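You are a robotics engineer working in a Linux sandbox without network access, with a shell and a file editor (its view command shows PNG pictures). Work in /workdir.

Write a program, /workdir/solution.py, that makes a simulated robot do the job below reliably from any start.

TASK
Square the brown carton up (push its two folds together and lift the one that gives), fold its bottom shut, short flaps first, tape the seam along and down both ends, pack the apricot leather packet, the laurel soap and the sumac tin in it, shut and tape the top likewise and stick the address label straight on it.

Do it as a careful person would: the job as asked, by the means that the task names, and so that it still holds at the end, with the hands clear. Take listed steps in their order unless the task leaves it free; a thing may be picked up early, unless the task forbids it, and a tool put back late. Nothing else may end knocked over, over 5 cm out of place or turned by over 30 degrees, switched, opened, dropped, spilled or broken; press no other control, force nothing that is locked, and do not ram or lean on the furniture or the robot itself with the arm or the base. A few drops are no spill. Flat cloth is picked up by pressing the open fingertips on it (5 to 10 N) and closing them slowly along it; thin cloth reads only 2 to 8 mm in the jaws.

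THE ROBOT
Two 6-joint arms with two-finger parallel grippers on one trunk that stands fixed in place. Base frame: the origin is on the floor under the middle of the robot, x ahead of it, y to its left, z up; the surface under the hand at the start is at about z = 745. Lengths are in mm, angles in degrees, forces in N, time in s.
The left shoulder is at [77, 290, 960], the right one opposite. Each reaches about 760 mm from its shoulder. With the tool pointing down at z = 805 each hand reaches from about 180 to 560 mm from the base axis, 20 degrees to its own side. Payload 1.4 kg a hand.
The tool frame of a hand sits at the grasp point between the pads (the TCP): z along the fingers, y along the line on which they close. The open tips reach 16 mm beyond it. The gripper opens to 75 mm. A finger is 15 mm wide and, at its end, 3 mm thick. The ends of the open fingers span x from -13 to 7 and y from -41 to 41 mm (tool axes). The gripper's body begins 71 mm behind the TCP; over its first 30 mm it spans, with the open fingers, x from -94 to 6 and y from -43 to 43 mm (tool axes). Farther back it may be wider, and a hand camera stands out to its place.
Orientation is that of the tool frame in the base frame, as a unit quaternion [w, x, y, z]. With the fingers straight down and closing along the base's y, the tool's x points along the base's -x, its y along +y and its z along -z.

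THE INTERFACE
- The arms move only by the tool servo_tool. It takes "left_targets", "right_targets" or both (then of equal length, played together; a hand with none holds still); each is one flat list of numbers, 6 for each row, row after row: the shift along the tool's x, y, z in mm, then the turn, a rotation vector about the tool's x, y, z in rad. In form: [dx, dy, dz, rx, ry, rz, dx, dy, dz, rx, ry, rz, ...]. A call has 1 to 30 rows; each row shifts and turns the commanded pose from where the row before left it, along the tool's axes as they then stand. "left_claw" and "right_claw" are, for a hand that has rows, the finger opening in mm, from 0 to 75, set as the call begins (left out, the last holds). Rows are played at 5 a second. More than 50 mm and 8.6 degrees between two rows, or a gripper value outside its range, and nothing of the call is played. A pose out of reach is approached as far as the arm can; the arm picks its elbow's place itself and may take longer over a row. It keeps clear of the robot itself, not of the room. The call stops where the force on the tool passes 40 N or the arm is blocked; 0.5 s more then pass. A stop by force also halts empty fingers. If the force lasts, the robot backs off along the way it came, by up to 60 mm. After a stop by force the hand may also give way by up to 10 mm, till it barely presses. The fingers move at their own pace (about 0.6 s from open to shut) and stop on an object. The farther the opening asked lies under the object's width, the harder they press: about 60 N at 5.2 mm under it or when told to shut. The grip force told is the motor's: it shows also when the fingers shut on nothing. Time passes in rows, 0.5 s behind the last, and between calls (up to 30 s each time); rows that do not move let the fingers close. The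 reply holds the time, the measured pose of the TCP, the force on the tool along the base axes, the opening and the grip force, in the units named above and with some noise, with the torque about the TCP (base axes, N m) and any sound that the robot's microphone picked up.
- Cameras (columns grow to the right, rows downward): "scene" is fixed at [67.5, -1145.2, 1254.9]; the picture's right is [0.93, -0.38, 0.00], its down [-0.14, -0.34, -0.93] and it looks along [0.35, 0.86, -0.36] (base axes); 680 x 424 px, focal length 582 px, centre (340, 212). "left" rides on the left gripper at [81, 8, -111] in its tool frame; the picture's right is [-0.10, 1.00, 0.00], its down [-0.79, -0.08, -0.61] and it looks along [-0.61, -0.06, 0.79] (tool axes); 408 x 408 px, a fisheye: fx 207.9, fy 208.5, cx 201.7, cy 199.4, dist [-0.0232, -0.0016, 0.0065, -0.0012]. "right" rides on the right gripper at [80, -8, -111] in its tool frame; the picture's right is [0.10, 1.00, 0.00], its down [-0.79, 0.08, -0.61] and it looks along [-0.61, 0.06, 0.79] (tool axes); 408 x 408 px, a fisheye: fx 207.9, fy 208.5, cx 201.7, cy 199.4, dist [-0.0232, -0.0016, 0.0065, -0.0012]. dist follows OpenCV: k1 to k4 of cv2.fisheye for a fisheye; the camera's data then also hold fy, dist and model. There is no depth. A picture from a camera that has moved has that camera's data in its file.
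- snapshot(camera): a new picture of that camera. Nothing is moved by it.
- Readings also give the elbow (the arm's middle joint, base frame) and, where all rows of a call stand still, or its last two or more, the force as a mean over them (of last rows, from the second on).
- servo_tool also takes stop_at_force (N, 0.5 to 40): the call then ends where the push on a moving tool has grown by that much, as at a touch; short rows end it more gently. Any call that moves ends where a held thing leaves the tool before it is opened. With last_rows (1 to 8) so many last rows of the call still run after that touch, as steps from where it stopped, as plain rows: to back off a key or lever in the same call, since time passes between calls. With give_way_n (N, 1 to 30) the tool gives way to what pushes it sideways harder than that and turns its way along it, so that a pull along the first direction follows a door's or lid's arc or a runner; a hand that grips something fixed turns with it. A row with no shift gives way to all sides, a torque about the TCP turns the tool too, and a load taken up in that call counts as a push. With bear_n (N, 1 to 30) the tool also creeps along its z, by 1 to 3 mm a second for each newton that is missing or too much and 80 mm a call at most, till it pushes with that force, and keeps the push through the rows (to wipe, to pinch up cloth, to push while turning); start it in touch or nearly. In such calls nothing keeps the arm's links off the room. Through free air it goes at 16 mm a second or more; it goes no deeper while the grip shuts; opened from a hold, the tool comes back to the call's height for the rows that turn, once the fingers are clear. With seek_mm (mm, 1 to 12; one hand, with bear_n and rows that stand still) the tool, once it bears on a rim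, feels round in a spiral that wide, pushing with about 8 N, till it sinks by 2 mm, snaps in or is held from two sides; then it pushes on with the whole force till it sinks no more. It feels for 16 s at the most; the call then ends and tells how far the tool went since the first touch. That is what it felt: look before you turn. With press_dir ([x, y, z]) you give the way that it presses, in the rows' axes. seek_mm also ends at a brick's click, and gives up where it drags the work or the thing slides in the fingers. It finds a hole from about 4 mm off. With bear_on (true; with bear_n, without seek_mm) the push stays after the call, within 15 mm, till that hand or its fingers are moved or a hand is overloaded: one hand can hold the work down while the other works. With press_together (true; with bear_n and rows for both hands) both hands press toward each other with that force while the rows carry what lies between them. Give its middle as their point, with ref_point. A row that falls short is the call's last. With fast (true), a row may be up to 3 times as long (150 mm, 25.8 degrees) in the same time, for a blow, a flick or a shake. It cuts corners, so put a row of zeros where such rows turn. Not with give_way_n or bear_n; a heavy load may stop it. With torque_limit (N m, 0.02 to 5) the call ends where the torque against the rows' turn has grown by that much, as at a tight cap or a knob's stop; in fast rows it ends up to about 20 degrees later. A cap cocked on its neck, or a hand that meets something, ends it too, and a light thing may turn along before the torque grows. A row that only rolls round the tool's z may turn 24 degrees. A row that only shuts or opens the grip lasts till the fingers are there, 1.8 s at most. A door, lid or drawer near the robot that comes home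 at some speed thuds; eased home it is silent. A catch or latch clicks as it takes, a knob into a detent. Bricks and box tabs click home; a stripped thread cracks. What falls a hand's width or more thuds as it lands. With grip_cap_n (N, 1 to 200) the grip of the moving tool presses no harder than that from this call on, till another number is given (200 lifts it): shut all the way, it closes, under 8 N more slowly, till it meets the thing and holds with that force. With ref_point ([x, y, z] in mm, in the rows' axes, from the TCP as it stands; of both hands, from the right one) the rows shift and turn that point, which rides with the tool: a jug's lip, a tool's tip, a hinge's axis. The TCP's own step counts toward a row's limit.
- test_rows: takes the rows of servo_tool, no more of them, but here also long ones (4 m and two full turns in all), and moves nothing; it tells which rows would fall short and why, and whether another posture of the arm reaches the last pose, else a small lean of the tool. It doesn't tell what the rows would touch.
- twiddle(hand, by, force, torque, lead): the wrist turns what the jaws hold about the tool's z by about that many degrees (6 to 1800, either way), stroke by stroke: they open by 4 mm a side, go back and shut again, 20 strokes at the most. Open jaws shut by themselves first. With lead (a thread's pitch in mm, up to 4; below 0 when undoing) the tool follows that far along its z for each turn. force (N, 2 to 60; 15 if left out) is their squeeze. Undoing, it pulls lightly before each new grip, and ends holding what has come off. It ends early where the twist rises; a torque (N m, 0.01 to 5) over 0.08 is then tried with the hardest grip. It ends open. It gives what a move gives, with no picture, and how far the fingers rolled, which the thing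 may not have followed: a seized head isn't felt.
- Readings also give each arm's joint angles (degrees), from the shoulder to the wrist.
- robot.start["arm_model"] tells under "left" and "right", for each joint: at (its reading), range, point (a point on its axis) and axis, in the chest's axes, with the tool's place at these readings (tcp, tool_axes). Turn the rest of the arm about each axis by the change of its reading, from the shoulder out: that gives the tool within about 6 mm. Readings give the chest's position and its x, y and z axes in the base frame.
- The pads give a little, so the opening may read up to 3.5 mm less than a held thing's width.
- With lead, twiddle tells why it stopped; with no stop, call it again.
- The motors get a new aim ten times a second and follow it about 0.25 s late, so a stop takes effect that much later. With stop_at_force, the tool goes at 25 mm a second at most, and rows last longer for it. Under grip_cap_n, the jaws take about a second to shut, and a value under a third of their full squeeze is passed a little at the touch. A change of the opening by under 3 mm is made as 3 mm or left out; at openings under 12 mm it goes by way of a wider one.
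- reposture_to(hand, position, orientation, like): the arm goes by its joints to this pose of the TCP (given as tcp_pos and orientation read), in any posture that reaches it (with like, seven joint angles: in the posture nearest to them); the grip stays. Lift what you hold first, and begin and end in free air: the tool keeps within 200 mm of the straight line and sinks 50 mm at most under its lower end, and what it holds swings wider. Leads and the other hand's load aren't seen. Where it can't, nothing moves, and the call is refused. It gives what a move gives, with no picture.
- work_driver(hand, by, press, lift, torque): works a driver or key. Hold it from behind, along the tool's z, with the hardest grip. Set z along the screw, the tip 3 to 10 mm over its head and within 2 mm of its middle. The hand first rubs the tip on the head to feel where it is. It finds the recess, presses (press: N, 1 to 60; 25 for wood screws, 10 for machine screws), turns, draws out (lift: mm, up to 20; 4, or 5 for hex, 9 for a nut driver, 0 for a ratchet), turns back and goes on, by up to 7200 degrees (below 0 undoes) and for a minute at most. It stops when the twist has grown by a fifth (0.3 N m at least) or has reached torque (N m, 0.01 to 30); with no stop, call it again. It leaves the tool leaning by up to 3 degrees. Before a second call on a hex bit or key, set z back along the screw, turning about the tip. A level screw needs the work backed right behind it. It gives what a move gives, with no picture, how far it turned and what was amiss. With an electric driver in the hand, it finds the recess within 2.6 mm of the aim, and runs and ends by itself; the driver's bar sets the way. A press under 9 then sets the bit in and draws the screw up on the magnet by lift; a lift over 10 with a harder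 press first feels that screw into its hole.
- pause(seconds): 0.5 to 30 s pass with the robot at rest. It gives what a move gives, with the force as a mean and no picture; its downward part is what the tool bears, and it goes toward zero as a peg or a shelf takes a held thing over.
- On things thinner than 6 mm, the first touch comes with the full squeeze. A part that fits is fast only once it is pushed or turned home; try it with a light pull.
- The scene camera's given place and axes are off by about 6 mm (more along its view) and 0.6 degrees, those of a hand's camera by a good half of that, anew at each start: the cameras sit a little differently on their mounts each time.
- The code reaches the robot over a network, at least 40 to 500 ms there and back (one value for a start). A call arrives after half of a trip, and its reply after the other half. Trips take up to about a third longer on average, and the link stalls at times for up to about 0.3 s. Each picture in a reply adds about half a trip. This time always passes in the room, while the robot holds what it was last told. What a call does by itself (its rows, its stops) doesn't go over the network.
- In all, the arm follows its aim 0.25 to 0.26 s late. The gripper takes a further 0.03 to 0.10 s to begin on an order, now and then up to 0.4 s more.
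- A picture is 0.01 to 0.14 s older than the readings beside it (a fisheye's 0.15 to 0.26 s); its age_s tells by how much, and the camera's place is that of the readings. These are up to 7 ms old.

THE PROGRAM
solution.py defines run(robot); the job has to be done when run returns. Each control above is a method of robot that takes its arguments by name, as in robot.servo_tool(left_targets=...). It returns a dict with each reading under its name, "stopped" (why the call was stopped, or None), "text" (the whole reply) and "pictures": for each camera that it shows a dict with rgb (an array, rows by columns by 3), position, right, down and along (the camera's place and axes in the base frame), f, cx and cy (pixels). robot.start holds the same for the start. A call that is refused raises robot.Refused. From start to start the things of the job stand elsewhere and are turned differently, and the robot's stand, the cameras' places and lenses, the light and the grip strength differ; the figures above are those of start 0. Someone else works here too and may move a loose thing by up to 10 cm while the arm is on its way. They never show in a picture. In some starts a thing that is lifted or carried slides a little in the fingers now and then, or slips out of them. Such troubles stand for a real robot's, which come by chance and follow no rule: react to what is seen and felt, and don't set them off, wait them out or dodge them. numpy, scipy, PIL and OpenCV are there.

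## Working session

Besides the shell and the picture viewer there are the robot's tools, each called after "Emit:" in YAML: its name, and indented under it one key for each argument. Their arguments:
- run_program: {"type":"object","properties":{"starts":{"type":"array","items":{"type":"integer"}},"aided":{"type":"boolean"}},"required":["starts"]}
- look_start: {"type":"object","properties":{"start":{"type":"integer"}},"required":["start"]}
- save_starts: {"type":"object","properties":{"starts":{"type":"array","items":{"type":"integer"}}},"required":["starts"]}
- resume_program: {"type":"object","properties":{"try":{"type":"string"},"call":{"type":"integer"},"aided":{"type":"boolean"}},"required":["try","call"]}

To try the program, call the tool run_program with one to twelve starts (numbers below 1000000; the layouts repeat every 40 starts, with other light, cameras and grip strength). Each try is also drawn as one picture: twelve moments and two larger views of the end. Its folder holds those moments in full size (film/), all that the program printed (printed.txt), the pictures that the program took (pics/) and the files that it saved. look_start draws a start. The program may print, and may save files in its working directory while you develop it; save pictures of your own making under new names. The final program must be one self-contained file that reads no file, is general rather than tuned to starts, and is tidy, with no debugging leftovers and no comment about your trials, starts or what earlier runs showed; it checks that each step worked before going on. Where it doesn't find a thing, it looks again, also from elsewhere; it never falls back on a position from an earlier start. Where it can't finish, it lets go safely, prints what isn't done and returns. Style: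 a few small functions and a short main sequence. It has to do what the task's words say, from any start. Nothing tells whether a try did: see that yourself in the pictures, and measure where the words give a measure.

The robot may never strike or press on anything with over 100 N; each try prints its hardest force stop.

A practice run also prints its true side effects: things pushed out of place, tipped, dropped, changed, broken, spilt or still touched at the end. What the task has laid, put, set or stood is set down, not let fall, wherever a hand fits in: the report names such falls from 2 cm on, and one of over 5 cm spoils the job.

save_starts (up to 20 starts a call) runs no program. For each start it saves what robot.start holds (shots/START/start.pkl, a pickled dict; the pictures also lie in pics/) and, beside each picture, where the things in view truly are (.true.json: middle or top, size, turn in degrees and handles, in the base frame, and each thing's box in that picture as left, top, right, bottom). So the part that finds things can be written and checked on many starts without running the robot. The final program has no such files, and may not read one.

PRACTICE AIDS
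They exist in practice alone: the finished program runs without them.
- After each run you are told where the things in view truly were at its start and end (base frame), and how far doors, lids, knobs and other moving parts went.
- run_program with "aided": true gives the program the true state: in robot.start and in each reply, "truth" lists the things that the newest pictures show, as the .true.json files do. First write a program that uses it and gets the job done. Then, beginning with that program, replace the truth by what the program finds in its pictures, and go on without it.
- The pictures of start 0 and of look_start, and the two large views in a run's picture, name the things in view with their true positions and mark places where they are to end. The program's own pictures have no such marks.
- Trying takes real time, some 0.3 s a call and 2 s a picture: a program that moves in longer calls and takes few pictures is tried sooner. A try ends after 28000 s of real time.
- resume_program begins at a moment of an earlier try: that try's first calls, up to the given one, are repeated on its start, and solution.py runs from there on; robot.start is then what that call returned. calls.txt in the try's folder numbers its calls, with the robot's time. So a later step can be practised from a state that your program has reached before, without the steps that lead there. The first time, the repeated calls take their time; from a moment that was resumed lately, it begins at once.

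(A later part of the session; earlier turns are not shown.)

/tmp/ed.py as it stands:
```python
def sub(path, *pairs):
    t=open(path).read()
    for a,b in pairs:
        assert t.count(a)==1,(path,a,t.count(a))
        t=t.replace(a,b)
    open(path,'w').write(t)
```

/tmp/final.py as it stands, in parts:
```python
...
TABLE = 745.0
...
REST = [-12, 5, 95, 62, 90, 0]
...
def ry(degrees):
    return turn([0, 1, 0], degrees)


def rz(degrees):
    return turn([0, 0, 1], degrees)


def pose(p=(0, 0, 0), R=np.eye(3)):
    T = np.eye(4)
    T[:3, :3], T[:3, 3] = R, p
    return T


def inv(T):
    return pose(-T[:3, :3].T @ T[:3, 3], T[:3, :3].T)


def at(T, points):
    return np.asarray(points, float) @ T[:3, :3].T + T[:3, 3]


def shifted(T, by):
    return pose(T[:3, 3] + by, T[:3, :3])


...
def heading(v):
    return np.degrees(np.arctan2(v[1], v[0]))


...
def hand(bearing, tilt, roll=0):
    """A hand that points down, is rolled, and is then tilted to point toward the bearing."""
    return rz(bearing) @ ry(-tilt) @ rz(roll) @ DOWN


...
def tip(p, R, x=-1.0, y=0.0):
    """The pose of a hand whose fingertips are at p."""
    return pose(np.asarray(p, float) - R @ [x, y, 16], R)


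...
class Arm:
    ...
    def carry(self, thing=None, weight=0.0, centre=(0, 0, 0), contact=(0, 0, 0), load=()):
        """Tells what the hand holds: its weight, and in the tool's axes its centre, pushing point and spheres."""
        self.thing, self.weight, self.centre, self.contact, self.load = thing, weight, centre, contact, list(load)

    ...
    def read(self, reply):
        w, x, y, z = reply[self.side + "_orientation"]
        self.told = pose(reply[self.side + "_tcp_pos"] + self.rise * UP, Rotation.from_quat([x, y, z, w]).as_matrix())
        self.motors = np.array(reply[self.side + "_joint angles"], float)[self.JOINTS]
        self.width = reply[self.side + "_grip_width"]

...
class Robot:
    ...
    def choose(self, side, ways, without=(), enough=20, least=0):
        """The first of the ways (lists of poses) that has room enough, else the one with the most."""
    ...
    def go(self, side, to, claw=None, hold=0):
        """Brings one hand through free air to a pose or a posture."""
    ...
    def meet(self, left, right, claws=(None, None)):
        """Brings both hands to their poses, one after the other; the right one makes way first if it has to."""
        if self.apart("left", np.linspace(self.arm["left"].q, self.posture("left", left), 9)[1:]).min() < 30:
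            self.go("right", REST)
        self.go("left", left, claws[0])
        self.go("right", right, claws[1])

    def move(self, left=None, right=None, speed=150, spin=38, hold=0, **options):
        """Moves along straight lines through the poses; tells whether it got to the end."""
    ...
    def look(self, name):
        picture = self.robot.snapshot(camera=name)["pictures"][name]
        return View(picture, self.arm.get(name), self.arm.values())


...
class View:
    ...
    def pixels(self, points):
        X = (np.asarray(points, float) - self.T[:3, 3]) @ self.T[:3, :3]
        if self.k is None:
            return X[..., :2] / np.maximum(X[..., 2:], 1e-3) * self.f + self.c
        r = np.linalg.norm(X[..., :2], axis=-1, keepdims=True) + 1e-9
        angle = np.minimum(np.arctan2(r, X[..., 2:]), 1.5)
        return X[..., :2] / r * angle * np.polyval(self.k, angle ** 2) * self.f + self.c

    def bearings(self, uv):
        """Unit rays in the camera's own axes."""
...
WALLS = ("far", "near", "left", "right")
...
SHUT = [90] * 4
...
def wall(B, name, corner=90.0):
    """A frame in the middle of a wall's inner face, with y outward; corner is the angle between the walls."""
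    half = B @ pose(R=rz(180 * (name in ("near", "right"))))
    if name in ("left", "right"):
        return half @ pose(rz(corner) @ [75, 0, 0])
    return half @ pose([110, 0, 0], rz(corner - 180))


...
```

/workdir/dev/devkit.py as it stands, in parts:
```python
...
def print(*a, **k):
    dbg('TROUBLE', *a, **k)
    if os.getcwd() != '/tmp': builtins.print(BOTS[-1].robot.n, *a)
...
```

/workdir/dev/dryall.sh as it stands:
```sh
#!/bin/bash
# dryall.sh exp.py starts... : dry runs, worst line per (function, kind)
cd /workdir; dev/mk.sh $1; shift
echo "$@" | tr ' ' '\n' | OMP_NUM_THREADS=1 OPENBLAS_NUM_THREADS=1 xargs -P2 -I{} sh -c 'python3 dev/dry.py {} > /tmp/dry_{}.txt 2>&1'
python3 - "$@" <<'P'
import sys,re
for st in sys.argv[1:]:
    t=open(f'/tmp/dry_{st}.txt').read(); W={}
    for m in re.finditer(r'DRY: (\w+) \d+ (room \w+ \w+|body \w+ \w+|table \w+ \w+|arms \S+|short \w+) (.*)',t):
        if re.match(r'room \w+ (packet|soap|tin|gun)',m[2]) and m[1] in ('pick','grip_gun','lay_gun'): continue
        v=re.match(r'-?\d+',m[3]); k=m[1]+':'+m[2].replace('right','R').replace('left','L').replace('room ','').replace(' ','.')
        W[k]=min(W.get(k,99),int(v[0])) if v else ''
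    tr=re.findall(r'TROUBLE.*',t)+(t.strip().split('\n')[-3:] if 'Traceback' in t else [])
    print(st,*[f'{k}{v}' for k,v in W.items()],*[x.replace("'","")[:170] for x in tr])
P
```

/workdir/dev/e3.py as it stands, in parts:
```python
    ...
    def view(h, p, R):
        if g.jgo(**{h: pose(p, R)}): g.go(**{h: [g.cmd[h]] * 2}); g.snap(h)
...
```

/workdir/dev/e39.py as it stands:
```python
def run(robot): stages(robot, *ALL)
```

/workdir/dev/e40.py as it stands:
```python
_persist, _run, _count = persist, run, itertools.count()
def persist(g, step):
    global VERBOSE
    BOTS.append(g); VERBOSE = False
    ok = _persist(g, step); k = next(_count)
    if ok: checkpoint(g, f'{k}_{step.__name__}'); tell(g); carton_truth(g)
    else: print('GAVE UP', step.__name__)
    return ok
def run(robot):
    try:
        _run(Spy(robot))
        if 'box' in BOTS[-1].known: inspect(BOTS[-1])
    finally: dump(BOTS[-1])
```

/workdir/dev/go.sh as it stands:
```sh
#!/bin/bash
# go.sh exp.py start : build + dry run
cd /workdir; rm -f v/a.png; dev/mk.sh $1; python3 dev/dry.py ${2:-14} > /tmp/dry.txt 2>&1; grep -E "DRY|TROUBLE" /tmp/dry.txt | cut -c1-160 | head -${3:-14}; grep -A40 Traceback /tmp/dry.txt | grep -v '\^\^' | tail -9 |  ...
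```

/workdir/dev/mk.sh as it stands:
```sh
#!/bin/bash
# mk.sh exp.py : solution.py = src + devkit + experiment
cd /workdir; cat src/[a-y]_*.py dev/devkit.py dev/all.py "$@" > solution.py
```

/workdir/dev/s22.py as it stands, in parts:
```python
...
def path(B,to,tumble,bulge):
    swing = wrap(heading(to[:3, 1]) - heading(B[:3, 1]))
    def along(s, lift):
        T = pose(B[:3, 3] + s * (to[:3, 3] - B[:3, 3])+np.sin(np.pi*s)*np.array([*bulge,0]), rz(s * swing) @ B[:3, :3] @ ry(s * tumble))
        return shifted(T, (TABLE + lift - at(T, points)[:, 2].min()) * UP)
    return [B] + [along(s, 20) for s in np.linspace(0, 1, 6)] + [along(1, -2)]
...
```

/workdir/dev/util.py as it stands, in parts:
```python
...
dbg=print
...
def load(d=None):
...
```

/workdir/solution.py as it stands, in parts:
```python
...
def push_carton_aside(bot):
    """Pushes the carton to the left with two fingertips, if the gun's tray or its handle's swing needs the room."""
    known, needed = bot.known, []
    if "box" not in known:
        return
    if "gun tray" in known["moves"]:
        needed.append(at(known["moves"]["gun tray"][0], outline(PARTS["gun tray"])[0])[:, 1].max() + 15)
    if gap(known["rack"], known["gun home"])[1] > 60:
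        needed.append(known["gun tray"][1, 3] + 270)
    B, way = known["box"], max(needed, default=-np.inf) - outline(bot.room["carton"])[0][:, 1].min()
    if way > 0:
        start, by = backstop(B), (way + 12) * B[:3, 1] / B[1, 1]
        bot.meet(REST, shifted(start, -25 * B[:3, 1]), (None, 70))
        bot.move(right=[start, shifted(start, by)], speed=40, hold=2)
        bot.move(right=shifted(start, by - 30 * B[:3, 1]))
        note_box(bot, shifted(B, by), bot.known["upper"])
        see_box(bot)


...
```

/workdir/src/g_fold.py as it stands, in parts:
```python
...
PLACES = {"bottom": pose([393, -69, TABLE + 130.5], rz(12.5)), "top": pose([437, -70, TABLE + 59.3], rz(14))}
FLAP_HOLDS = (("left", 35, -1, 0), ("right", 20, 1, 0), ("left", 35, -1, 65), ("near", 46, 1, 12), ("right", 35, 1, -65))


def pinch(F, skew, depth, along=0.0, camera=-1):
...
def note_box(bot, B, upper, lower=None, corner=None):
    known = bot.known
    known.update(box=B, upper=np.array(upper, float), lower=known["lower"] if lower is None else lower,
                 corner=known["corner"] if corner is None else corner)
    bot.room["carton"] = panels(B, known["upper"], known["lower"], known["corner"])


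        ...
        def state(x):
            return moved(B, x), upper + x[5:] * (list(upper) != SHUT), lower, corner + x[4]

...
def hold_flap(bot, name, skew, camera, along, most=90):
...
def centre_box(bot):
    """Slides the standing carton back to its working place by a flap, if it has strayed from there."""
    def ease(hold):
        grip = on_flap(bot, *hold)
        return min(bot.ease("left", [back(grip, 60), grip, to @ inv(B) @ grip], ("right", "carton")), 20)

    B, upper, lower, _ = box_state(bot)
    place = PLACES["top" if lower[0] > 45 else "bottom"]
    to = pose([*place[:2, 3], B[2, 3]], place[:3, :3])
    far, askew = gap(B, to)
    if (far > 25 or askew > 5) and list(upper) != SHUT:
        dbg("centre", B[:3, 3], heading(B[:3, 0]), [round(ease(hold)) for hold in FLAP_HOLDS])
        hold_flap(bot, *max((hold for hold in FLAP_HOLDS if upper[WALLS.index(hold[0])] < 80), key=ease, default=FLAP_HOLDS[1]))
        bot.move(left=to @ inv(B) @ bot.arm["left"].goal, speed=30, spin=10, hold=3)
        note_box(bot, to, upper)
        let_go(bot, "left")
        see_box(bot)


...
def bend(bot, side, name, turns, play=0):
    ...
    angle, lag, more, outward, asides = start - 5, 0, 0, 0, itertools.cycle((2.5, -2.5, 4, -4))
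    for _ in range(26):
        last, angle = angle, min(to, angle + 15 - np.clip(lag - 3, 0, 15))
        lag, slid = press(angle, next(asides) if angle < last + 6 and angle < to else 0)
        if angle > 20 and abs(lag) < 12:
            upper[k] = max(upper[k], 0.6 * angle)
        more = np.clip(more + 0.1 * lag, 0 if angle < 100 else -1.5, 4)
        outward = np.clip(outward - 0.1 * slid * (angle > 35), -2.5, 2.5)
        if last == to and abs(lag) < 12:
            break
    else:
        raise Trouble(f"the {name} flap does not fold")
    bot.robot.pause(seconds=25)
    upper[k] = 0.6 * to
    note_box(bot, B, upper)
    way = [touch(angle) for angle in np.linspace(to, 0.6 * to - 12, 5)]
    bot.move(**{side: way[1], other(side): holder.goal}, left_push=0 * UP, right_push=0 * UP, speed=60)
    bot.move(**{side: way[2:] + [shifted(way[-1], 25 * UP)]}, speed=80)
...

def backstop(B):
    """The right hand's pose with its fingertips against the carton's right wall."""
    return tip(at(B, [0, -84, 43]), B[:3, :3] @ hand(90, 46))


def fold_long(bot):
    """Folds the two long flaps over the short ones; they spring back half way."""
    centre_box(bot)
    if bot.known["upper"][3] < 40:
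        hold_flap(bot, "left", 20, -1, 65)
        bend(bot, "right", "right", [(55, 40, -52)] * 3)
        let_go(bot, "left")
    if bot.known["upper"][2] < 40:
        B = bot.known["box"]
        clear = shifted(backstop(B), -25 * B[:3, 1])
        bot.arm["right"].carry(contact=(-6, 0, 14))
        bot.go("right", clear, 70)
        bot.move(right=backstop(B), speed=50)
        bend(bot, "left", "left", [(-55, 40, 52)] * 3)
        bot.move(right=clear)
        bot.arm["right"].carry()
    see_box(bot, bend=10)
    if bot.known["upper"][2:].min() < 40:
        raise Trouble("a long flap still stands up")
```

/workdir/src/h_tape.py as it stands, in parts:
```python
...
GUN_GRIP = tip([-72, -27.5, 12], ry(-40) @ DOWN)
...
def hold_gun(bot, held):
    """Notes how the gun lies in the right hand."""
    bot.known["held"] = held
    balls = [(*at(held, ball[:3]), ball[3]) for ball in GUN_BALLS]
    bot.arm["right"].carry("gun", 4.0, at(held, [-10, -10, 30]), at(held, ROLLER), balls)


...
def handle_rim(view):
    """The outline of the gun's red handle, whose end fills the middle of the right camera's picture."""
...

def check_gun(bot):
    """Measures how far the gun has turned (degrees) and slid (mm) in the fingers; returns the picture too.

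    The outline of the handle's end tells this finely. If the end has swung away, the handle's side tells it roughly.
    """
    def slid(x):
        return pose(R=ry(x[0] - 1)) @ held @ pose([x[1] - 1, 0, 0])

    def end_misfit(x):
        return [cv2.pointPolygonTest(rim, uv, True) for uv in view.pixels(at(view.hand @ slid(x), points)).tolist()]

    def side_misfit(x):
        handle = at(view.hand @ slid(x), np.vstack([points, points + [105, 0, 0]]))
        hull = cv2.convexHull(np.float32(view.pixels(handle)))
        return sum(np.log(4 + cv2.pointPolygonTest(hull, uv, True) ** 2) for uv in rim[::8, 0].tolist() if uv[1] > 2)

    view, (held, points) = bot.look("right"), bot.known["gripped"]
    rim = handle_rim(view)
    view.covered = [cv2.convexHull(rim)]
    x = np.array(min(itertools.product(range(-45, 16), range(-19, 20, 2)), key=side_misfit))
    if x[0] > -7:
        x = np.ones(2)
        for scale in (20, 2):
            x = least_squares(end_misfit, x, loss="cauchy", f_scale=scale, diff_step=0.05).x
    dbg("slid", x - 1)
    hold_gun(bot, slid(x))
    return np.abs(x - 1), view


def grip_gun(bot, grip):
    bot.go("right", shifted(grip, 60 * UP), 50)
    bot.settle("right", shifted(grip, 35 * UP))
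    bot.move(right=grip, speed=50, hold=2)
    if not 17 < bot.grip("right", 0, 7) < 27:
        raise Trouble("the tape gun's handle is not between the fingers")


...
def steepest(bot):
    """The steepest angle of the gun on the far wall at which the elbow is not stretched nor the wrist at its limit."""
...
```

```bash
cd /workdir/dev; cat > s42.py <<'EOF'
from util import *
import time
def both(view,held,points,force=False):
    def slid(angle,x,z=0): return pose(R=ry(angle)) @ held @ pose([x, 0, z])
    def end_misfit(x): return [cv2.pointPolygonTest(rim, uv, True) for uv in view.pixels(at(view.hand @ slid(*x-1), points)).tolist()]
    def side_misfit(x):
        handle = at(view.hand @ slid(*x), np.vstack([points, points + [105, 0, 0]]))
        hull = cv2.convexHull(np.float32(view.pixels(handle)))
        return sum(np.log(9 + cv2.pointPolygonTest(hull, uv, True) ** 2) for uv in rim[::12, 0].tolist() if uv[1] > 2)
    rim=handle_rim(view); x=np.ones(2)
    for scale in (20, 2): x = least_squares(end_misfit, x, loss="cauchy", f_scale=scale, diff_step=0.05).x
    res=np.percentile(np.abs(end_misfit(x)),75); x=x-1; y=None
    if res>6 or abs(x[0])>9 or abs(x[1])>9:
        y=min(itertools.product(range(-24,25,3),range(-15,16,5),range(-36,10,3)),key=side_misfit)
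    return x,res,y,slid
R=[]
for d in sorted(glob.glob('/workdir/runs/08[4-9]_start*')):
    try: V,arms,log=load(d)
    except Exception as e: continue
    ref=None
    for v in V:
        if not(v.arm and v.arm.side=='right' and 17<v.opening<27): continue
        try: rim=handle_rim(v)
        except Trouble: continue
        if v.hand[2,3]<TABLE+40:
            G=v.hand@inv(GUN_GRIP); eye,held=inv(G)@v.T,inv(GUN_GRIP)
            rays=v.bearings(rim[::6,0])@eye[:3,:3].T
            ref=held,rays*(-182-eye[0,3])/rays[:,:1]+eye[:3,3]
        elif ref is not None and getattr(v,'tag','')=='':
            x,res,y,slid=both(v,*ref); R.append(res)
            if y is not None:
                T=[t for t in v.truth or [] if 'tape gun' in t['name'] and 'tray' not in t['name'] and 'handles' in t]
                f=lambda H:(at(inv(v.hand@H),T[0]['centre']).round(),at(inv(v.hand@H),T[0]['handles'][0]).round()) if T else ''
                print(d.split('/')[-1],v.n,x,round(res,1),*f(slid(*x)),'|',y,*f(slid(*y)))
print(len(R),np.percentile(R,[50,90,99]))
EOF
time python3 s42.py | cut -c1-200 | tail -40
```

```text
088_start119 366 [0.1 0.3] 8.2 [-24.   4.  33.] [-117.  -15.   34.] | (-3, 0, 6) [-23.   4.  24.] [-116.  -15.   30.]
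088_start195 372 [-0.8  1.3] 7.2 [-31.  -4.  31.] [-124.  -24.   33.] | (3, 0, -6) [-30.  -4.  40.] [-123.  -24.   36.]
088_start25 346 [3.  1.9] 6.8 [-37. -13.  36.] [-131.  -28.   36.] | (12, 0, -15) [-38. -13.  58.] [-130.  -28.   43.]
088_start28 321 [-0.3  4.6] 11.0 [-38. -15.  43.] [-131.  -34.   44.] | (18, 5, -30) [-47. -15.  87.] [-136.  -34.   59.]
088_start28 384 [0.  1.8] 6.6 [-38. -15.  44.] [-132.  -33.   45.] | (15, 5, -24) [-48. -15.  80.] [-139.  -33.   56.]
088_start28 405 [0.1 4.1] 11.9 [-39. -15.  44.] [-132.  -34.   44.] | (18, 5, -30) [-49. -15.  88.] [-137.  -34.   59.]
088_start28 425 [0.1 2.7] 7.7 [-50. -17.  35.] [-144.  -32.   35.] | (3, 0, -6) [-48. -17.  43.] [-142.  -32.   38.]
088_start28 459 [-0.6  1.3] 6.4 [-43. -17.  41.] [-137.  -36.   42.] | (12, 5, -21) [-52. -17.  71.] [-144.  -36.   51.]
088_start28 468 [-0.   0.6] 6.9 [-40. -15.  46.] [-133.  -33.   46.] | (18, 5, -30) [-53. -15.  88.] [-142.  -33.   60.]
088_start28 489 [-0.1  4.6] 13.5 [-42. -15.  44.] [-135.  -35.   44.] | (0, 5, -6) [-42. -15.  50.] [-135.  -35.   50.]
088_start28 515 [-0.   1.5] 6.3 [-52. -17.  35.] [-145.  -31.   36.] | (12, 5, -21) [-58. -17.  63.] [-150.  -31.   44.]
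088_start29 319 [ 0.4 -1.1] 9.3 [-33. -12.  44.] [-126.  -32.   42.] | (9, 0, -15) [-38. -12.  66.] [-129.  -32.   51.]
088_start30 343 [ 0.1 -2.5] 6.3 [-11.  -4.  36.] [-104.  -24.   36.] | (-6, 0, 9) [-13.  -4.  20.] [-105.  -24.   29.]
088_start32 316 [-0.6  0.2] 6.5 [-30.   4.  27.] [-123.  -16.   30.] | (3, 0, -6) [-30.   4.  37.] [-123.  -16.   34.]
088_start34 280 [7.  4.4] 8.8 [-34.  -7.  40.] [-127.  -25.   42.] | (3, 5, 6) [-34.  -7.  30.] [-127.  -25.   38.]
088_start36 299 [3.9 4.8] 7.3 [-36. -12.  40.] [-130.  -30.   41.] | (24, 5, -30) [-45. -12.  86.] [-134.  -30.   56.]
088_start36 320 [3.7 5.1] 6.5 [-35. -12.  40.] [-127.  -31.   41.] | (18, 5, -21) [-40. -12.  74.] [-130.  -31.   52.]
088_start36 347 [3.8 5.9] 9.3 [-41. -18.  33.] [-135.  -32.   35.] | (24, 5, -30) [-46. -18.  79.] [-135.  -32.   48.]
088_start43 305 [4.1 2.7] 7.4 [-25.  -9.  36.] [-119.  -28.   36.] | (0, 5, 6) [-27.  -9.  26.] [-120.  -28.   32.]
088_start47 321 [-0.9  2.2] 7.4 [-32.  -3.  31.] [-125.  -21.   33.] | (12, 5, -21) [-38.  -3.  63.] [-129.  -21.   45.]
088_start62 313 [-0.4  0.3] 7.6 [-35. -13.  35.] [-129.  -32.   36.] | (18, 5, -30) [-46. -13.  80.] [-135.  -32.   51.]
089_start181 413 [ 0.3 -3. ] 7.6 [-27.  -1.  34.] [-120.  -20.   35.] | (0, 0, 0) [-30.  -1.  34.] [-123.  -20.   35.]
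089_start181 423 [0.2 0.3] 6.8 [-35.  -0.  31.] [-128.  -20.   33.] | (-3, 0, 6) [-35.  -0.  22.] [-127.  -20.   29.]
089_start181 444 [ 0.4 -2.5] 6.2 [-31.  -1.  33.] [-123.  -21.   34.] | (0, 0, 0) [-33.  -1.  33.] [-126.  -21.   35.]
089_start181 471 [ 0.6 -2.4] 8.7 [-18.  -8.  34.] [-111.  -25.   33.] | (-3, 0, 6) [-20.  -8.  24.] [-113.  -25.   29.]
089_start70 355 [2.4 2.8] 9.0 [-33.  -5.  27.] [-127.  -22.   31.] | (24, 5, -33) [-40.  -5.  79.] [-129.  -22.   49.]
089_start70 357 [3.1 2.3] 6.5 [-17.  -3.  36.] [-110.  -24.   35.] | (-3, 5, 9) [-19.  -3.  20.] [-112.  -24.   28.]
089_start70 408 [-1.   4.4] 14.5 [-38. -10.  26.] [-131.  -29.   30.] | (12, 5, -21) [-40. -10.  58.] [-132.  -29.   41.]
089_start70 712 [-0.8  2.4] 7.6 [-31.  -3.  24.] [-124.  -20.   30.] | (12, 5, -21) [-35.  -3.  57.] [-127.  -20.   42.]
089_start70 722 [-0.6  2.9] 8.4 [-39.  -9.  18.] [-132.  -26.   23.] | (12, 5, -21) [-41.  -9.  49.] [-133.  -26.   34.]
089_start70 743 [-0.4  6.6] 16.1 [-39.  -8.  24.] [-132.  -27.   28.] | (9, 5, -15) [-38.  -8.  47.] [-130.  -27.   36.]
089_start70 769 [0.5 2.5] 6.5 [-16.  -4.  35.] [-109.  -24.   35.] | (18, 5, -27) [-25.  -4.  83.] [-114.  -24.   55.]
089_start72 323 [-1.   3.7] 9.4 [-33.   3.  25.] [-125.  -17.   29.] | (18, 5, -30) [-38.   3.  72.] [-126.  -17.   46.]
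089_start72 785 [-1.2  2.8] 7.1 [-33.   5.  24.] [-125.  -15.   29.] | (12, 5, -21) [-36.   5.  57.] [-127.  -15.   40.]
089_start76 675 [7.9 2.3] 9.4 [-42. -17.  36.] [-135.  -32.   34.] | (21, 0, -21) [-43. -17.  66.] [-133.  -32.   44.]
089_start83 321 [-0.6  2.8] 10.8 [-35.  -5.  33.] [-128.  -25.   36.] | (3, 0, -6) [-33.  -5.  42.] [-126.  -25.   39.]
089_start83 646 [-69.9  83.1] 1.7 [-176.   -3.  -20.] [-200.  -23.   70.] | (3, -15, -36) [-29.  -3.  37.] [-122.  -23.   41.]
089_start87 316 [-0.3  4.5] 9.3 [-36.  -2.  29.] [-129.  -21.   31.] | (9, 5, -15) [-39.  -2.  53.] [-131.  -21.   39.]
089_start87 673 [0.6 0.3] 7.5 [-20.  -8.  35.] [-114.  -25.   35.] | (-3, 0, 6) [-20.  -8.  25.] [-112.  -25.   31.]
632 [ 3.5  7.7 13.3]
real	0m53.625s
user	0m52.561s
sys	0m1.702s
```

```bash
cd /workdir/dev; python3 - <<'EOF'
import re
p='/workdir/src/h_tape.py'; t=open(p).read()
a=t.index('def check_gun(bot):'); b=t.index('def grip_gun')
t=t[:a]+'''def check_gun(bot):
    """Measures how far the gun has turned (degrees) and slid (mm) in the fingers; returns the picture too.

    The outline of the handle's end tells a small slip finely; after a large one the whole handle's outline is used.
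    """
    def slid(angle, along, across=0):
        return pose(R=ry(angle)) @ held @ pose([along, 0, across])

    def end_misfit(x):
        end = view.pixels(at(view.hand @ slid(*x - 1), points))
        return [cv2.pointPolygonTest(rim, uv, True) for uv in end.tolist()]

    def handle_misfit(x):
        handle = view.pixels(at(view.hand @ slid(*x), np.vstack([points, points + [105, 0, 0]])))
        hull = cv2.convexHull(np.float32(handle))
        off = np.array([cv2.pointPolygonTest(hull, uv, True) for uv in rim[::12, 0].tolist() if uv[1] > 2])
        return np.log(9 + off ** 2).mean() + np.abs(x).sum() / 100

    view, (held, points), x = bot.look("right"), bot.known["gripped"], np.ones(2)
    rim = handle_rim(view)
    view.covered = [cv2.convexHull(rim)]
    for scale in (20, 2):
        x = least_squares(end_misfit, x, loss="cauchy", f_scale=scale, diff_step=0.05).x
    slip = x - 1
    if slip[0] < -4 or np.abs(slip).max() > 18:
        slip = min(itertools.product(range(-24, 25, 3), range(-15, 16, 5), range(-39, 10, 3)), key=handle_misfit)
    dbg("slid", x - 1, slip)
    hold_gun(bot, slid(*slip))
    return np.abs(x - 1), view


'''+t[b:]
open(p,'w').write(t)
EOF
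cat > s42.py <<'EOF'
from util import *
class B: pass
out=[]
import util; util.dbg=lambda *a,**k: print(*a,end=' ')
util.hold_gun=lambda bot,held: out.append(held)
for d,ns in (('089_start83',[646]),('084_start8',[818,820]),('089_start70',[299]),('086_start20',[645,647])):
    V,arms,log=load(d)
    ref=None
    for v in V:
        if not(v.arm and v.arm.side=='right' and 17<v.opening<27): continue
        try: rim=handle_rim(v)
        except Trouble: continue
        if v.hand[2,3]<TABLE+40:
            G=v.hand@inv(GUN_GRIP); eye,held=inv(G)@v.T,inv(GUN_GRIP)
            rays=v.bearings(rim[::6,0])@eye[:3,:3].T
            ref=held,rays*(-182-eye[0,3])/rays[:,:1]+eye[:3,3]
        elif v.n in ns:
            b=B(); b.look=lambda s:v; b.known=dict(gripped=ref); x,_=check_gun(b)
            G=v.hand@out[-1]; G0=v.hand@ref[0]; T=[t for t in v.truth or [] if 'tape gun' in t['name'] and 'tray' not in t['name']]
            if T and 'handles' in T[0]: print(d,v.n,'centre',at(inv(G),T[0]['centre']).round(),'handle',at(inv(G),T[0]['handles'][0]).round())
EOF
time python3 s42.py | cut -c1-300
```

```text
slid [-69.9  83.1] (0, -15, -30) 089_start83 646 centre [-30.  -3.  29.] handle [-123.  -23.   38.]
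slid [16.7  6.4] [16.7  6.4] 084_start8 818 centre [-44. -15.  29.] handle [-137.  -34.   33.]
slid [17.  33.4] (15, 10, 3) 084_start8 820 centre [-47.  -7.  22.] handle [-141.  -22.   27.]
slid [-3.  6.] [-3.  6.] 089_start70 299 centre [-38. -10. -13.] handle [-129.  -28.   11.]
slid [12.3  4.9] [12.3  4.9] 086_start20 645 centre [-37.  -8.  27.] handle [-130.  -26.   35.]
slid [12.8  3.6] [12.8  3.6] 086_start20 647 centre [-35. -11.  23.] handle [-128.  -28.   29.]
real	0m1.675s
user	0m1.588s
sys	0m0.264s
```

```bash
cd /workdir/dev; cat > /tmp/e3.py <<'EOF'
import sys; sys.path.insert(0,'/tmp')
from ed import sub
sub('/workdir/src/g_fold.py',
 ('''FLAP_HOLDS = (("left", 35, -1, 0), ("right", 20, 1, 0), ("left", 35, -1, 65), ("near", 46, 1, 12), ("right", 35, 1, -65))
''','''FLAP_HOLDS = (("left", 35, -1, 0), ("right", 20, 1, 0), ("left", 35, -1, 65), ("near", 46, 1, 12),
              ("right", 35, 1, -65))
'''),
 ('''    if (far > 25 or askew > 5) and list(upper) != SHUT:
''','''    if (far > 25 - 5 * bot.tries or askew > 5 - bot.tries) and list(upper) != SHUT:
'''),
 ('''        hold_flap(bot, *max((hold for hold in FLAP_HOLDS if upper[WALLS.index(hold[0])] < 80), key=ease, default=FLAP_HOLDS[1]))
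''','''        holds = [hold for hold in FLAP_HOLDS if upper[WALLS.index(hold[0])] < 80]
        hold_flap(bot, *max(holds or FLAP_HOLDS, key=ease))
'''),
 ('''        if last == to and abs(lag) < 12:
''','''        if last == to and abs(lag) < (12 if short else 18):
'''),
 ('''def backstop(B):
    """The right hand's pose with its fingertips against the carton's right wall."""
    return tip(at(B, [0, -84, 43]), B[:3, :3] @ hand(90, 46))
''','''def backstop(bot):
    """The right hand's poses with its open fingertips just short of the carton's right wall, and against it."""
    def ways():
        for bearing, roll in ((90, 0), (80, 14), (82, 0), (72, 0), (62, 0)):
            R = hand(bearing, 46, roll)
            T = tip([0, -84 - 35 * abs(R[1, 1]), 43 - 17 * abs(R[2, 1])], R)
            yield [bot.known["box"] @ shifted(T, [0, y, 0]) for y in (-25, 0)]

    return bot.choose("right", ways(), {"left", *bot.room} - {"trunk"}, enough=1, least=-1)
'''),
 ('''        B = bot.known["box"]
        clear = shifted(backstop(B), -25 * B[:3, 1])
        bot.arm["right"].carry(contact=(-6, 0, 14))
        bot.go("right", clear, 70)
        bot.move(right=backstop(B), speed=50)
''','''        clear, against = backstop(bot)
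        bot.arm["right"].carry(contact=(-6, 0, 14))
        bot.go("right", clear, 70)
        bot.move(right=against, speed=50)
'''))
sub('/workdir/src/d_trays.py',
 ('''        start, by = backstop(B), (way + 12) * B[:3, 1] / B[1, 1]
        bot.meet(REST, shifted(start, -25 * B[:3, 1]), (None, 70))
''','''        (clear, start), by = backstop(bot), (way + 12) * B[:3, 1] / B[1, 1]
        bot.meet(REST, clear, (None, 70))
'''))
EOF
python3 /tmp/e3.py; cat > s42.py <<'EOF'
from s37 import *
import util
for d in sorted(glob.glob('/workdir/runs/089_start*')):
    for ck in ('ck_7_fold_short','ck_13_fold_short','ck_16_stick_label'):
        if not os.path.exists(f'{d}/{ck}.pkl'): continue
        g=state(d.split('/')[-1]+'/'+ck); B=g.known['box']; g.arm['right'].width=70
        try:
            c,T=backstop(g); R=(inv(B)@T)[:3,:3]; print(d.split('_')[-1],ck[3:5],B[:2,3].round(),round(heading(B[:3,0])),round(heading(R[:,2])),round(g.ease('right',[c,T],{"left", *g.room} - {"trunk"})),round(g.ease('right',[c],{"left"})),end=' | ')
        except Trouble as e: print(d,ck,e)
    print()
g=state('089_start65/ck_13_fold_short');g.arm['right'].width=70
for yaw in (0,8,14,20,26,35):
  for dx,dy in ((0,0),(25,0),(0,25),(25,25),(-25,-25),(50,50)):
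    B=pose([437+dx,-70+dy,g.known['box'][2,3]],rz(yaw)); note_box(g,B,g.known['upper'])
    try: c,T=backstop(g); R=(inv(B)@T)[:3,:3]; print(round(heading(R[:,2])),f"({g.ease('right',[c],{'left'}):.0f})",end=' ')
    except Trouble: print('--',end=' ')
  print(yaw)
EOF
python3 s42.py | cut -c1-220
```

```text
start159 7_ [386. -70.] 12 90 37 28 | start159 13 [428. -67.] 15 90 37 28 | start159 16 [444. -53.] 14 90 48 29 | 
start181 7_ [388. -78.] 13 90 39 27 | 
start235 7_ [384. -70.] 11 90 46 25 | start235 13 [428. -69.] 13 90 37 27 | start235 16 [447. -58.] 17 90 27 27 | 
start65 7_ [383. -73.] 11 90 36 29 | start65 13 [427. -67.] 15 90 38 29 | start65 16 [445. -50.] 15 90 42 29 | 
start68 7_ [382. -76.] 12 90 27 27 | start68 13 [435. -66.] 14 90 36 28 | start68 16 [452. -51.] 13 90 46 29 | 
start69 7_ [385. -71.] 11 90 38 28 | start69 13 [434. -65.] 14 90 47 28 | start69 16 [469. -43.] 14 90 41 29 | 
start70 7_ [391. -68.] 12 90 33 29 | start70 13 [426. -65.] 15 90 23 23 | start70 16 [435. -58.] 18 90 14 14 | 
start72 7_ [388. -67.] 12 90 40 29 | start72 13 [428. -63.] 15 90 30 29 | start72 16 [446. -57.] 11 90 46 29 | 
start74 7_ [384. -74.] 13 90 33 29 | start74 13 [436. -68.] 14 90 34 29 | start74 16 [471. -51.] 12 90 45 29 | 
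start76 7_ [386. -75.] 13 90 30 27 | start76 13 [435. -66.] 15 90 30 28 | start76 16 [465. -46.] 15 90 35 29 | 
start83 7_ [389. -69.] 12 90 38 29 | start83 13 [431. -64.] 15 90 30 29 | 
start87 7_ [387. -75.] 13 90 39 25 | start87 13 [427. -63.] 15 90 41 26 | start87 16 [446. -45.] 14 90 54 29 | 
90 (29) 90 (29) 90 (29) 90 (29) 90 (29) 90 (29) 0
90 (29) 90 (29) 90 (29) 90 (29) 90 (29) 90 (29) 8
90 (29) 90 (29) 90 (29) 90 (29) 90 (25) 90 (29) 14
90 (15) 80 (13) 90 (25) 90 (4) 90 (5) 80 (24) 20
82 (15) 72 (27) 80 (4) 80 (3) 82 (12) 80 (9) 26
72 (6) 62 (25) 72 (15) 62 (25) 72 (16) 62 (22) 35
```

```bash
cd /workdir
time dev/dryall.sh dev/e39.py 10 25 21 2>&1 | tail -40 | cut -c1-200
```

```text
10
25
21 drag_tray:L.label-9 let_go:L.label-9 hook_flap:arms.cmd4
real	1m11.786s
user	1m42.264s
sys	0m2.996s
```

```bash
cd /workdir; tail -n 3 /tmp/dry_10.txt /tmp/dry_25.txt /tmp/dry_21.txt | cut -c1-200; grep -h "TROUBLE\|steep" /tmp/dry_10.txt /tmp/dry_25.txt /tmp/dry_21.txt | head; dev/go.sh dev/e40.py 10 2>&1 | tail -5 | cut -c1-200; python3 dev/final.py /tmp/final.py
```

```text
==> /tmp/dry_10.txt <==
[]
checkpoint 21_inspect at call 758
758  l [380. 368. 996.] e[ 0. -0. -1.] a1 P[ 0.2  0.2 -0.3] w10 r [463.   2. 912.] e[-2. -1.  2.] a0 P[ 0.2  0.1 -0.1] w50

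==> /tmp/dry_25.txt <==
[]
checkpoint 21_inspect at call 764
764  l [380. 368. 996.] e[ 0. -0. -1.] a1 P[ 0.2  0.2 -0.3] w10 r [465.   3. 912.] e[-0.  0.  2.] a0 P[-0.1 -0.1  0. ] w50

==> /tmp/dry_21.txt <==
[]
checkpoint 21_inspect at call 940
940  l [378. 366. 998.] e[-2. -2.  1.] a0 P[0.1 0.4 0.1] w19 r [346. 110. 925.] e[-2. -1.  2.] a0 P[0.1 0.1 0.3] w19
steep 76
steep 75
steep 76
steep 75
steep 76
steep 75
DRY: lay_gun 348 room right gun -14 [ 419. -470.  766.]
DRY: grip_gun 616 room right gun -14 [ 421. -469.  769.]
DRY: lay_gun 674 room right gun -14 [ 419. -470.  766.]
TROUBLE Done.
built
2298 lines
```

Emit:
run_program:
  starts: [120,121,128,169,171,132,186,113,197,221,105,86]
  aided: true

```text
start 120: the program ran to its end; ended at 1821 s after 818 calls; force stops 0; side effects: none; picture: runs/090_start120/film.png
truly, at the start (base frame, mm): apricot leather packet middle [465.0, 384.0, 760.0], turned -177.0 degrees; brown carton inside top [351.0, -27.0, 823.0], turned -79.0 degrees; laurel soap middle [343.0, -368.0, 766.0], turned -74.0 degrees; sumac tin middle [440.0, -346.0, 763.0], turned -78.0 degrees; address label middle [473.0, 246.0, 825.0], turned -177.0 degrees; brown carton left bottom flap middle [305.0, 0.0, 753.0], turned to 0.0 degrees (shut 90.0, open 0.0); brown carton front bottom flap middle [308.0, -36.0, 747.0], turned to 0.0 degrees (shut 90.0, open 0.0); brown carton back bottom flap middle [337.0, -183.0, 756.0], turned to 0.0 degrees (shut 90.0, open 0.0); brown carton left wall middle [393.0, 17.0, 753.0], turned to 2.0 degrees (shut 90.0, open 0.0); brown carton right bottom flap middle [348.0, -216.0, 749.0], turned to -0.0 degrees (shut 90.0, open 0.0); brown carton back wall middle [429.0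, -164.0, 756.0], turned to 178.0 degrees (shut 90.0, open 0.0); brown carton right wall middle [436.0, -199.0, 749.0], turned to 2.0 degrees (shut 90.0, open 0.0); label feeder middle [475.0, 213.0, 787.0], turned -177.0 degrees; brown carton left top flap middle [481.0, 35.0, 753.0], turned to 0.0 degrees (shut 90.0, open 0.0); brown carton front top flap middle [492.0, 1.0, 747.0], turned to 0.0 degrees (shut 90.0, open 0.0); brown carton back top flap middle [521.0, -146.0, 756.0], turned to 0.0 degrees (shut 90.0, open 0.0)
truly, at the end (base frame, mm): brown carton middle [462.0, -113.0, 802.0], turned -164.0 degrees; address label middle [423.0, -3.0, 861.0], turned 107.0 degrees; brown carton left top flap middle [510.0, -21.0, 849.0], turned to 97.9 degrees (shut 90.0, open 0.0); brown carton front top flap middle [452.0, -76.0, 858.0], turned to 90.5 degrees (shut 90.0, open 0.0); brown carton back top flap middle [425.0, -4.0, 858.0], turned to 90.4 degrees (shut 90.0, open 0.0); brown carton left wall middle [546.0, -9.0, 802.0], turned to 87.8 degrees (shut 90.0, open 0.0); brown carton right top flap middle [367.0, -59.0, 851.0], turned to 94.4 degrees (shut 90.0, open 0.0); brown carton back wall middle [414.0, 33.0, 802.0], turned to 92.2 degrees (shut 90.0, open 0.0); brown carton right wall middle [331.0, -71.0, 802.0], turned to 87.8 degrees (shut 90.0, open 0.0); label feeder middle [476.0, 214.0, 787.0], turned -177.0 degrees; label tray middle [472.0, 289.0, 751.0], turned -177.0 degrees; balcony door left sash middle [589.0, 541.0, 1107.0], slid to 0.0 (shut 0.0, open 600.0); carton leaflet middle [794.0, -104.0, 878.0], turned -88.0 degrees; tape gun tray middle [420.0, -434.0, 751.0], turned -78.0 degrees
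truly, parts that move: brown carton left bottom flap turns from 90 (shut) to 0 (open) degrees: 0 at the start, 0 to 152.8 on the way, 89.7 at the end; brown carton front bottom flap turns from 90 (shut) to 0 (open) degrees: 0 at the start, 0 to 90.4 on the way, 90 at the end; brown carton back bottom flap turns from 90 (shut) to 0 (open) degrees: 0 at the start, -58.6 to 90.6 on the way, 90 at the end; brown carton left wall turns from 90 (shut) to 0 (open) degrees: 2 at the start, 2 to 135 on the way, 87.8 at the end; brown carton right bottom flap turns from 90 (shut) to 0 (open) degrees: -0 at the start, -0.1 to 161.7 on the way, 89.7 at the end; brown carton back wall turns from 90 (shut) to 0 (open) degrees: 178 at the start, 45 to 178 on the way, 92.2 at the end; brown carton right wall turns from 90 (shut) to 0 (open) degrees: 2 at the start, 2 to 135 on the way, 87.8 at the end; brown carton left top flap turns from 90 (shut) to 0 (open) degrees: 0 at the start, -3.1 to 160.7 on the way, 97.9 at the end
809 Done.

start 121: the program ran to its end; ended at 1793 s after 838 calls; force stops 0; side effects: none; picture: runs/090_start121/film.png
truly, at the start (base frame, mm): brown carton middle [450.0, 102.0, 747.0], turned -90.0 degrees; apricot leather packet middle [505.0, 384.0, 760.0], turned 69.0 degrees; brown carton inside top [400.0, 102.0, 823.0], turned -90.0 degrees; laurel soap middle [369.0, -213.0, 766.0], turned -82.0 degrees; sumac tin middle [468.0, -204.0, 763.0], turned -86.0 degrees; address label middle [376.0, 433.0, 825.0], turned 69.0 degrees; label feeder middle [345.0, 445.0, 787.0], turned 69.0 degrees; brown carton back bottom flap middle [356.0, -48.0, 756.0], turned to 0.0 degrees (shut 90.0, open 0.0); brown carton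 back wall middle [450.0, -48.0, 756.0], turned to 178.0 degrees (shut 90.0, open 0.0); brown carton front bottom flap middle [356.0, 102.0, 747.0], turned to 0.0 degrees (shut 90.0, open 0.0); label tray middle [416.0, 418.0, 751.0], turned 69.0 degrees; brown carton left bottom flap middle [360.0, 137.0, 753.0], turned to 0.0 degrees (shut 90.0, open 0.0); brown carton left wall middle [450.0, 137.0, 753.0], turned to 2.0 degrees (shut 90.0, open 0.0); brown carton back top flap middle [544.0, -48.0, 756.0], turned to 0.0 degrees (shut 90.0, open 0.0); tape gun tray middle [440.0, -291.0, 751.0], turned -86.0 degrees; red tape gun middle [441.0, -336.0, 779.0], turned 4.0 degrees
truly, at the end (base frame, mm): brown carton middle [474.0, -104.0, 802.0], turned -169.0 degrees; address label middle [447.0, 11.0, 860.0], turned -81.0 degrees; brown carton back top flap middle [446.0, 9.0, 858.0], turned to 90.5 degrees (shut 90.0, open 0.0); brown carton left top flap middle [529.0, -17.0, 850.0], turned to 96.0 degrees (shut 90.0, open 0.0); brown carton front top flap middle [467.0, -66.0, 858.0], turned to 90.4 degrees (shut 90.0, open 0.0); brown carton back wall middle [439.0, 46.0, 802.0], turned to 92.6 degrees (shut 90.0, open 0.0); brown carton right top flap middle [383.0, -41.0, 849.0], turned to 97.1 degrees (shut 90.0, open 0.0); brown carton left wall middle [566.0, -8.0, 802.0], turned to 87.4 degrees (shut 90.0, open 0.0); brown carton right wall middle [346.0, -49.0, 802.0], turned to 87.4 degrees (shut 90.0, open 0.0); label feeder middle [345.0, 445.0, 787.0], turned 69.0 degrees; label tray middle [416.0, 418.0, 751.0], turned 69.0 degrees; carton leaflet middle [748.0, 156.0, 878.0], turned -78.0 degrees; tape gun tray middle [437.0, -286.0, 751.0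], turned -86.0 degrees; balcony door left sash middle [589.0, 641.0, 1107.0], slid to 0.0 (shut 0.0, open 600.0); red tape gun middle [432.0, -335.0, 779.0], turned -1.0 degrees
truly, parts that move: brown carton back bottom flap turns from 90 (shut) to 0 (open) degrees: 0 at the start, -58.9 to 90.6 on the way, 90 at the end; brown carton back wall turns from 90 (shut) to 0 (open) degrees: 178 at the start, 45 to 178 on the way, 92.6 at the end; brown carton front bottom flap turns from 90 (shut) to 0 (open) degrees: 0 at the start, 0 to 90.4 on the way, 90 at the end; brown carton left bottom flap turns from 90 (shut) to 0 (open) degrees: 0 at the start, 0 to 157.7 on the way, 89.7 at the end; brown carton left wall turns from 90 (shut) to 0 (open) degrees: 2 at the start, 2 to 135 on the way, 87.4 at the end; brown carton back top flap turns from 90 (shut) to 0 (open) degrees: 0 at the start, -7.7 to 90.5 on the way, 90.5 at the end; brown carton front top flap turns from 90 (shut) to 0 (open) degrees: 0 at the start, -0.8 to 90.5 on the way, 90.4 at the end; brown carton left top flap turns from 90 (shut) to 0 (open) degrees: 0 at the start, -2 to 158.1 on the way, 96 at the end
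828 Done.

start 128: the program ran to its end; ended at 1418 s after 633 calls; force stops 0; side effects: none; picture: runs/090_start128/film.png
truly, at the start (base frame, mm): apricot leather packet middle [429.0, 305.0, 760.0], turned 84.0 degrees; brown carton inside top [348.0, -10.0, 823.0], turned -77.0 degrees; laurel soap middle [475.0, -489.0, 766.0], turned 117.0 degrees; sumac tin middle [383.0, -529.0, 763.0], turned 113.0 degrees; address label middle [291.0, 319.0, 825.0], turned 84.0 degrees; brown carton left bottom flap middle [301.0, 15.0, 753.0], turned to 0.0 degrees (shut 90.0, open 0.0); red tape gun middle [367.0, -395.0, 779.0], turned -157.0 degrees; brown carton front bottom flap middle [305.0, -20.0, 747.0], turned to 0.0 degrees (shut 90.0, open 0.0); brown carton left wall middle [388.0, 36.0, 753.0], turned to 2.0 degrees (shut 90.0, open 0.0); tape gun tray middle [383.0, -437.0, 751.0], turned 113.0 degrees; brown carton left top flap middle [476.0, 57.0, 753.0], turned to 0.0 degrees (shut 90.0, open 0.0); label feeder middle [259.0, 322.0, 787.0], turned 84.0 degrees; brown carton back bottom flap middle [340.0, -166.0, 756.0], turned to 0.0 degrees (shut 90.0, open 0.0); label tray middle [334.0, 314.0, 751.0], turned 84.0 degrees; brown carton back wall middle [431.0, -144.0, 756.0], turned to 178.0 degrees (shut 90.0, open 0.0); brown carton right bottom flap middle [352.0, -199.0, 749.0], turned to -0.0 degrees (shut 90.0, open 0.0)
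truly, at the end (base frame, mm): brown carton middle [463.0, -129.0, 802.0], turned -165.0 degrees; apricot leather packet middle [446.0, -90.0, 762.0], turned 15.0 degrees; brown carton inside top [444.0, -54.0, 753.0], turned -165.0 degrees; laurel soap middle [558.0, -467.0, 766.0], turned 90.0 degrees; sumac tin middle [406.0, -530.0, 763.0], turned 112.0 degrees; address label middle [291.0, 319.0, 825.0], turned 84.0 degrees; brown carton left top flap middle [550.0, -27.0, 892.0], turned to -1.4 degrees (shut 90.0, open 0.0); brown carton front top flap middle [463.0, -128.0, 896.0], turned to 1.1 degrees (shut 90.0, open 0.0); brown carton back top flap middle [418.0, 17.0, 896.0], turned to 1.4 degrees (shut 90.0, open 0.0); brown carton left wall middle [549.0, -27.0, 802.0], turned to 87.4 degrees (shut 90.0, open 0.0); brown carton back wall middle [418.0, 18.0, 802.0], turned to 92.6 degrees (shut 90.0, open 0.0); brown carton right top flap middle [332.0, -84.0, 892.0], turned to -1.1 degrees (shut 90.0, open 0.0); brown carton left bottom flap middle [512.0, -38.0, 751.0], turned to 90.0 degrees (shut 90.0, open 0.0); brown carton front bottom flap middle [453.0, -92.0, 747.0], turned to 90.3 degrees (shut 90.0, open 0.0); brown carton back bottom flap middle [428.0, -19.0, 747.0], turned to 90.3 degrees (shut 90.0, open 0.0); brown carton right wall middle [332.0, -83.0, 802.0], turned to 87.4 degrees (shut 90.0, open 0.0)
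truly, parts that move: brown carton left bottom flap turns from 90 (shut) to 0 (open) degrees: 0 at the start, 0 to 155.7 on the way, 90 at the end; brown carton front bottom flap turns from 90 (shut) to 0 (open) degrees: 0 at the start, 0 to 90.4 on the way, 90.3 at the end; brown carton left wall turns from 90 (shut) to 0 (open) degrees: 2 at the start, 2 to 135 on the way, 87.4 at the end; brown carton left top flap turns from 90 (shut) to 0 (open) degrees: 0 at the start, -1.9 to 0.9 on the way, -1.4 at the end; brown carton back bottom flap turns from 90 (shut) to 0 (open) degrees: 0 at the start, -59.5 to 90.5 on the way, 90.3 at the end; brown carton back wall turns from 90 (shut) to 0 (open) degrees: 178 at the start, 45 to 178 on the way, 92.6 at the end; brown carton right bottom flap turns from 90 (shut) to 0 (open) degrees: -0 at the start, -0 to 158.1 on the way, 90 at the end; brown carton right wall turns from 90 (shut) to 0 (open) degrees: 2 at the start, 2 to 135 on the way, 87.4 at the end
477 the soap is no longer between the fingers
499 pack: the soap is not to be seen
517 pack: the left hand has no room to work
536 pack: the left hand has no room to work
554 pack: the left hand has no room to work
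563 GAVE UP pack
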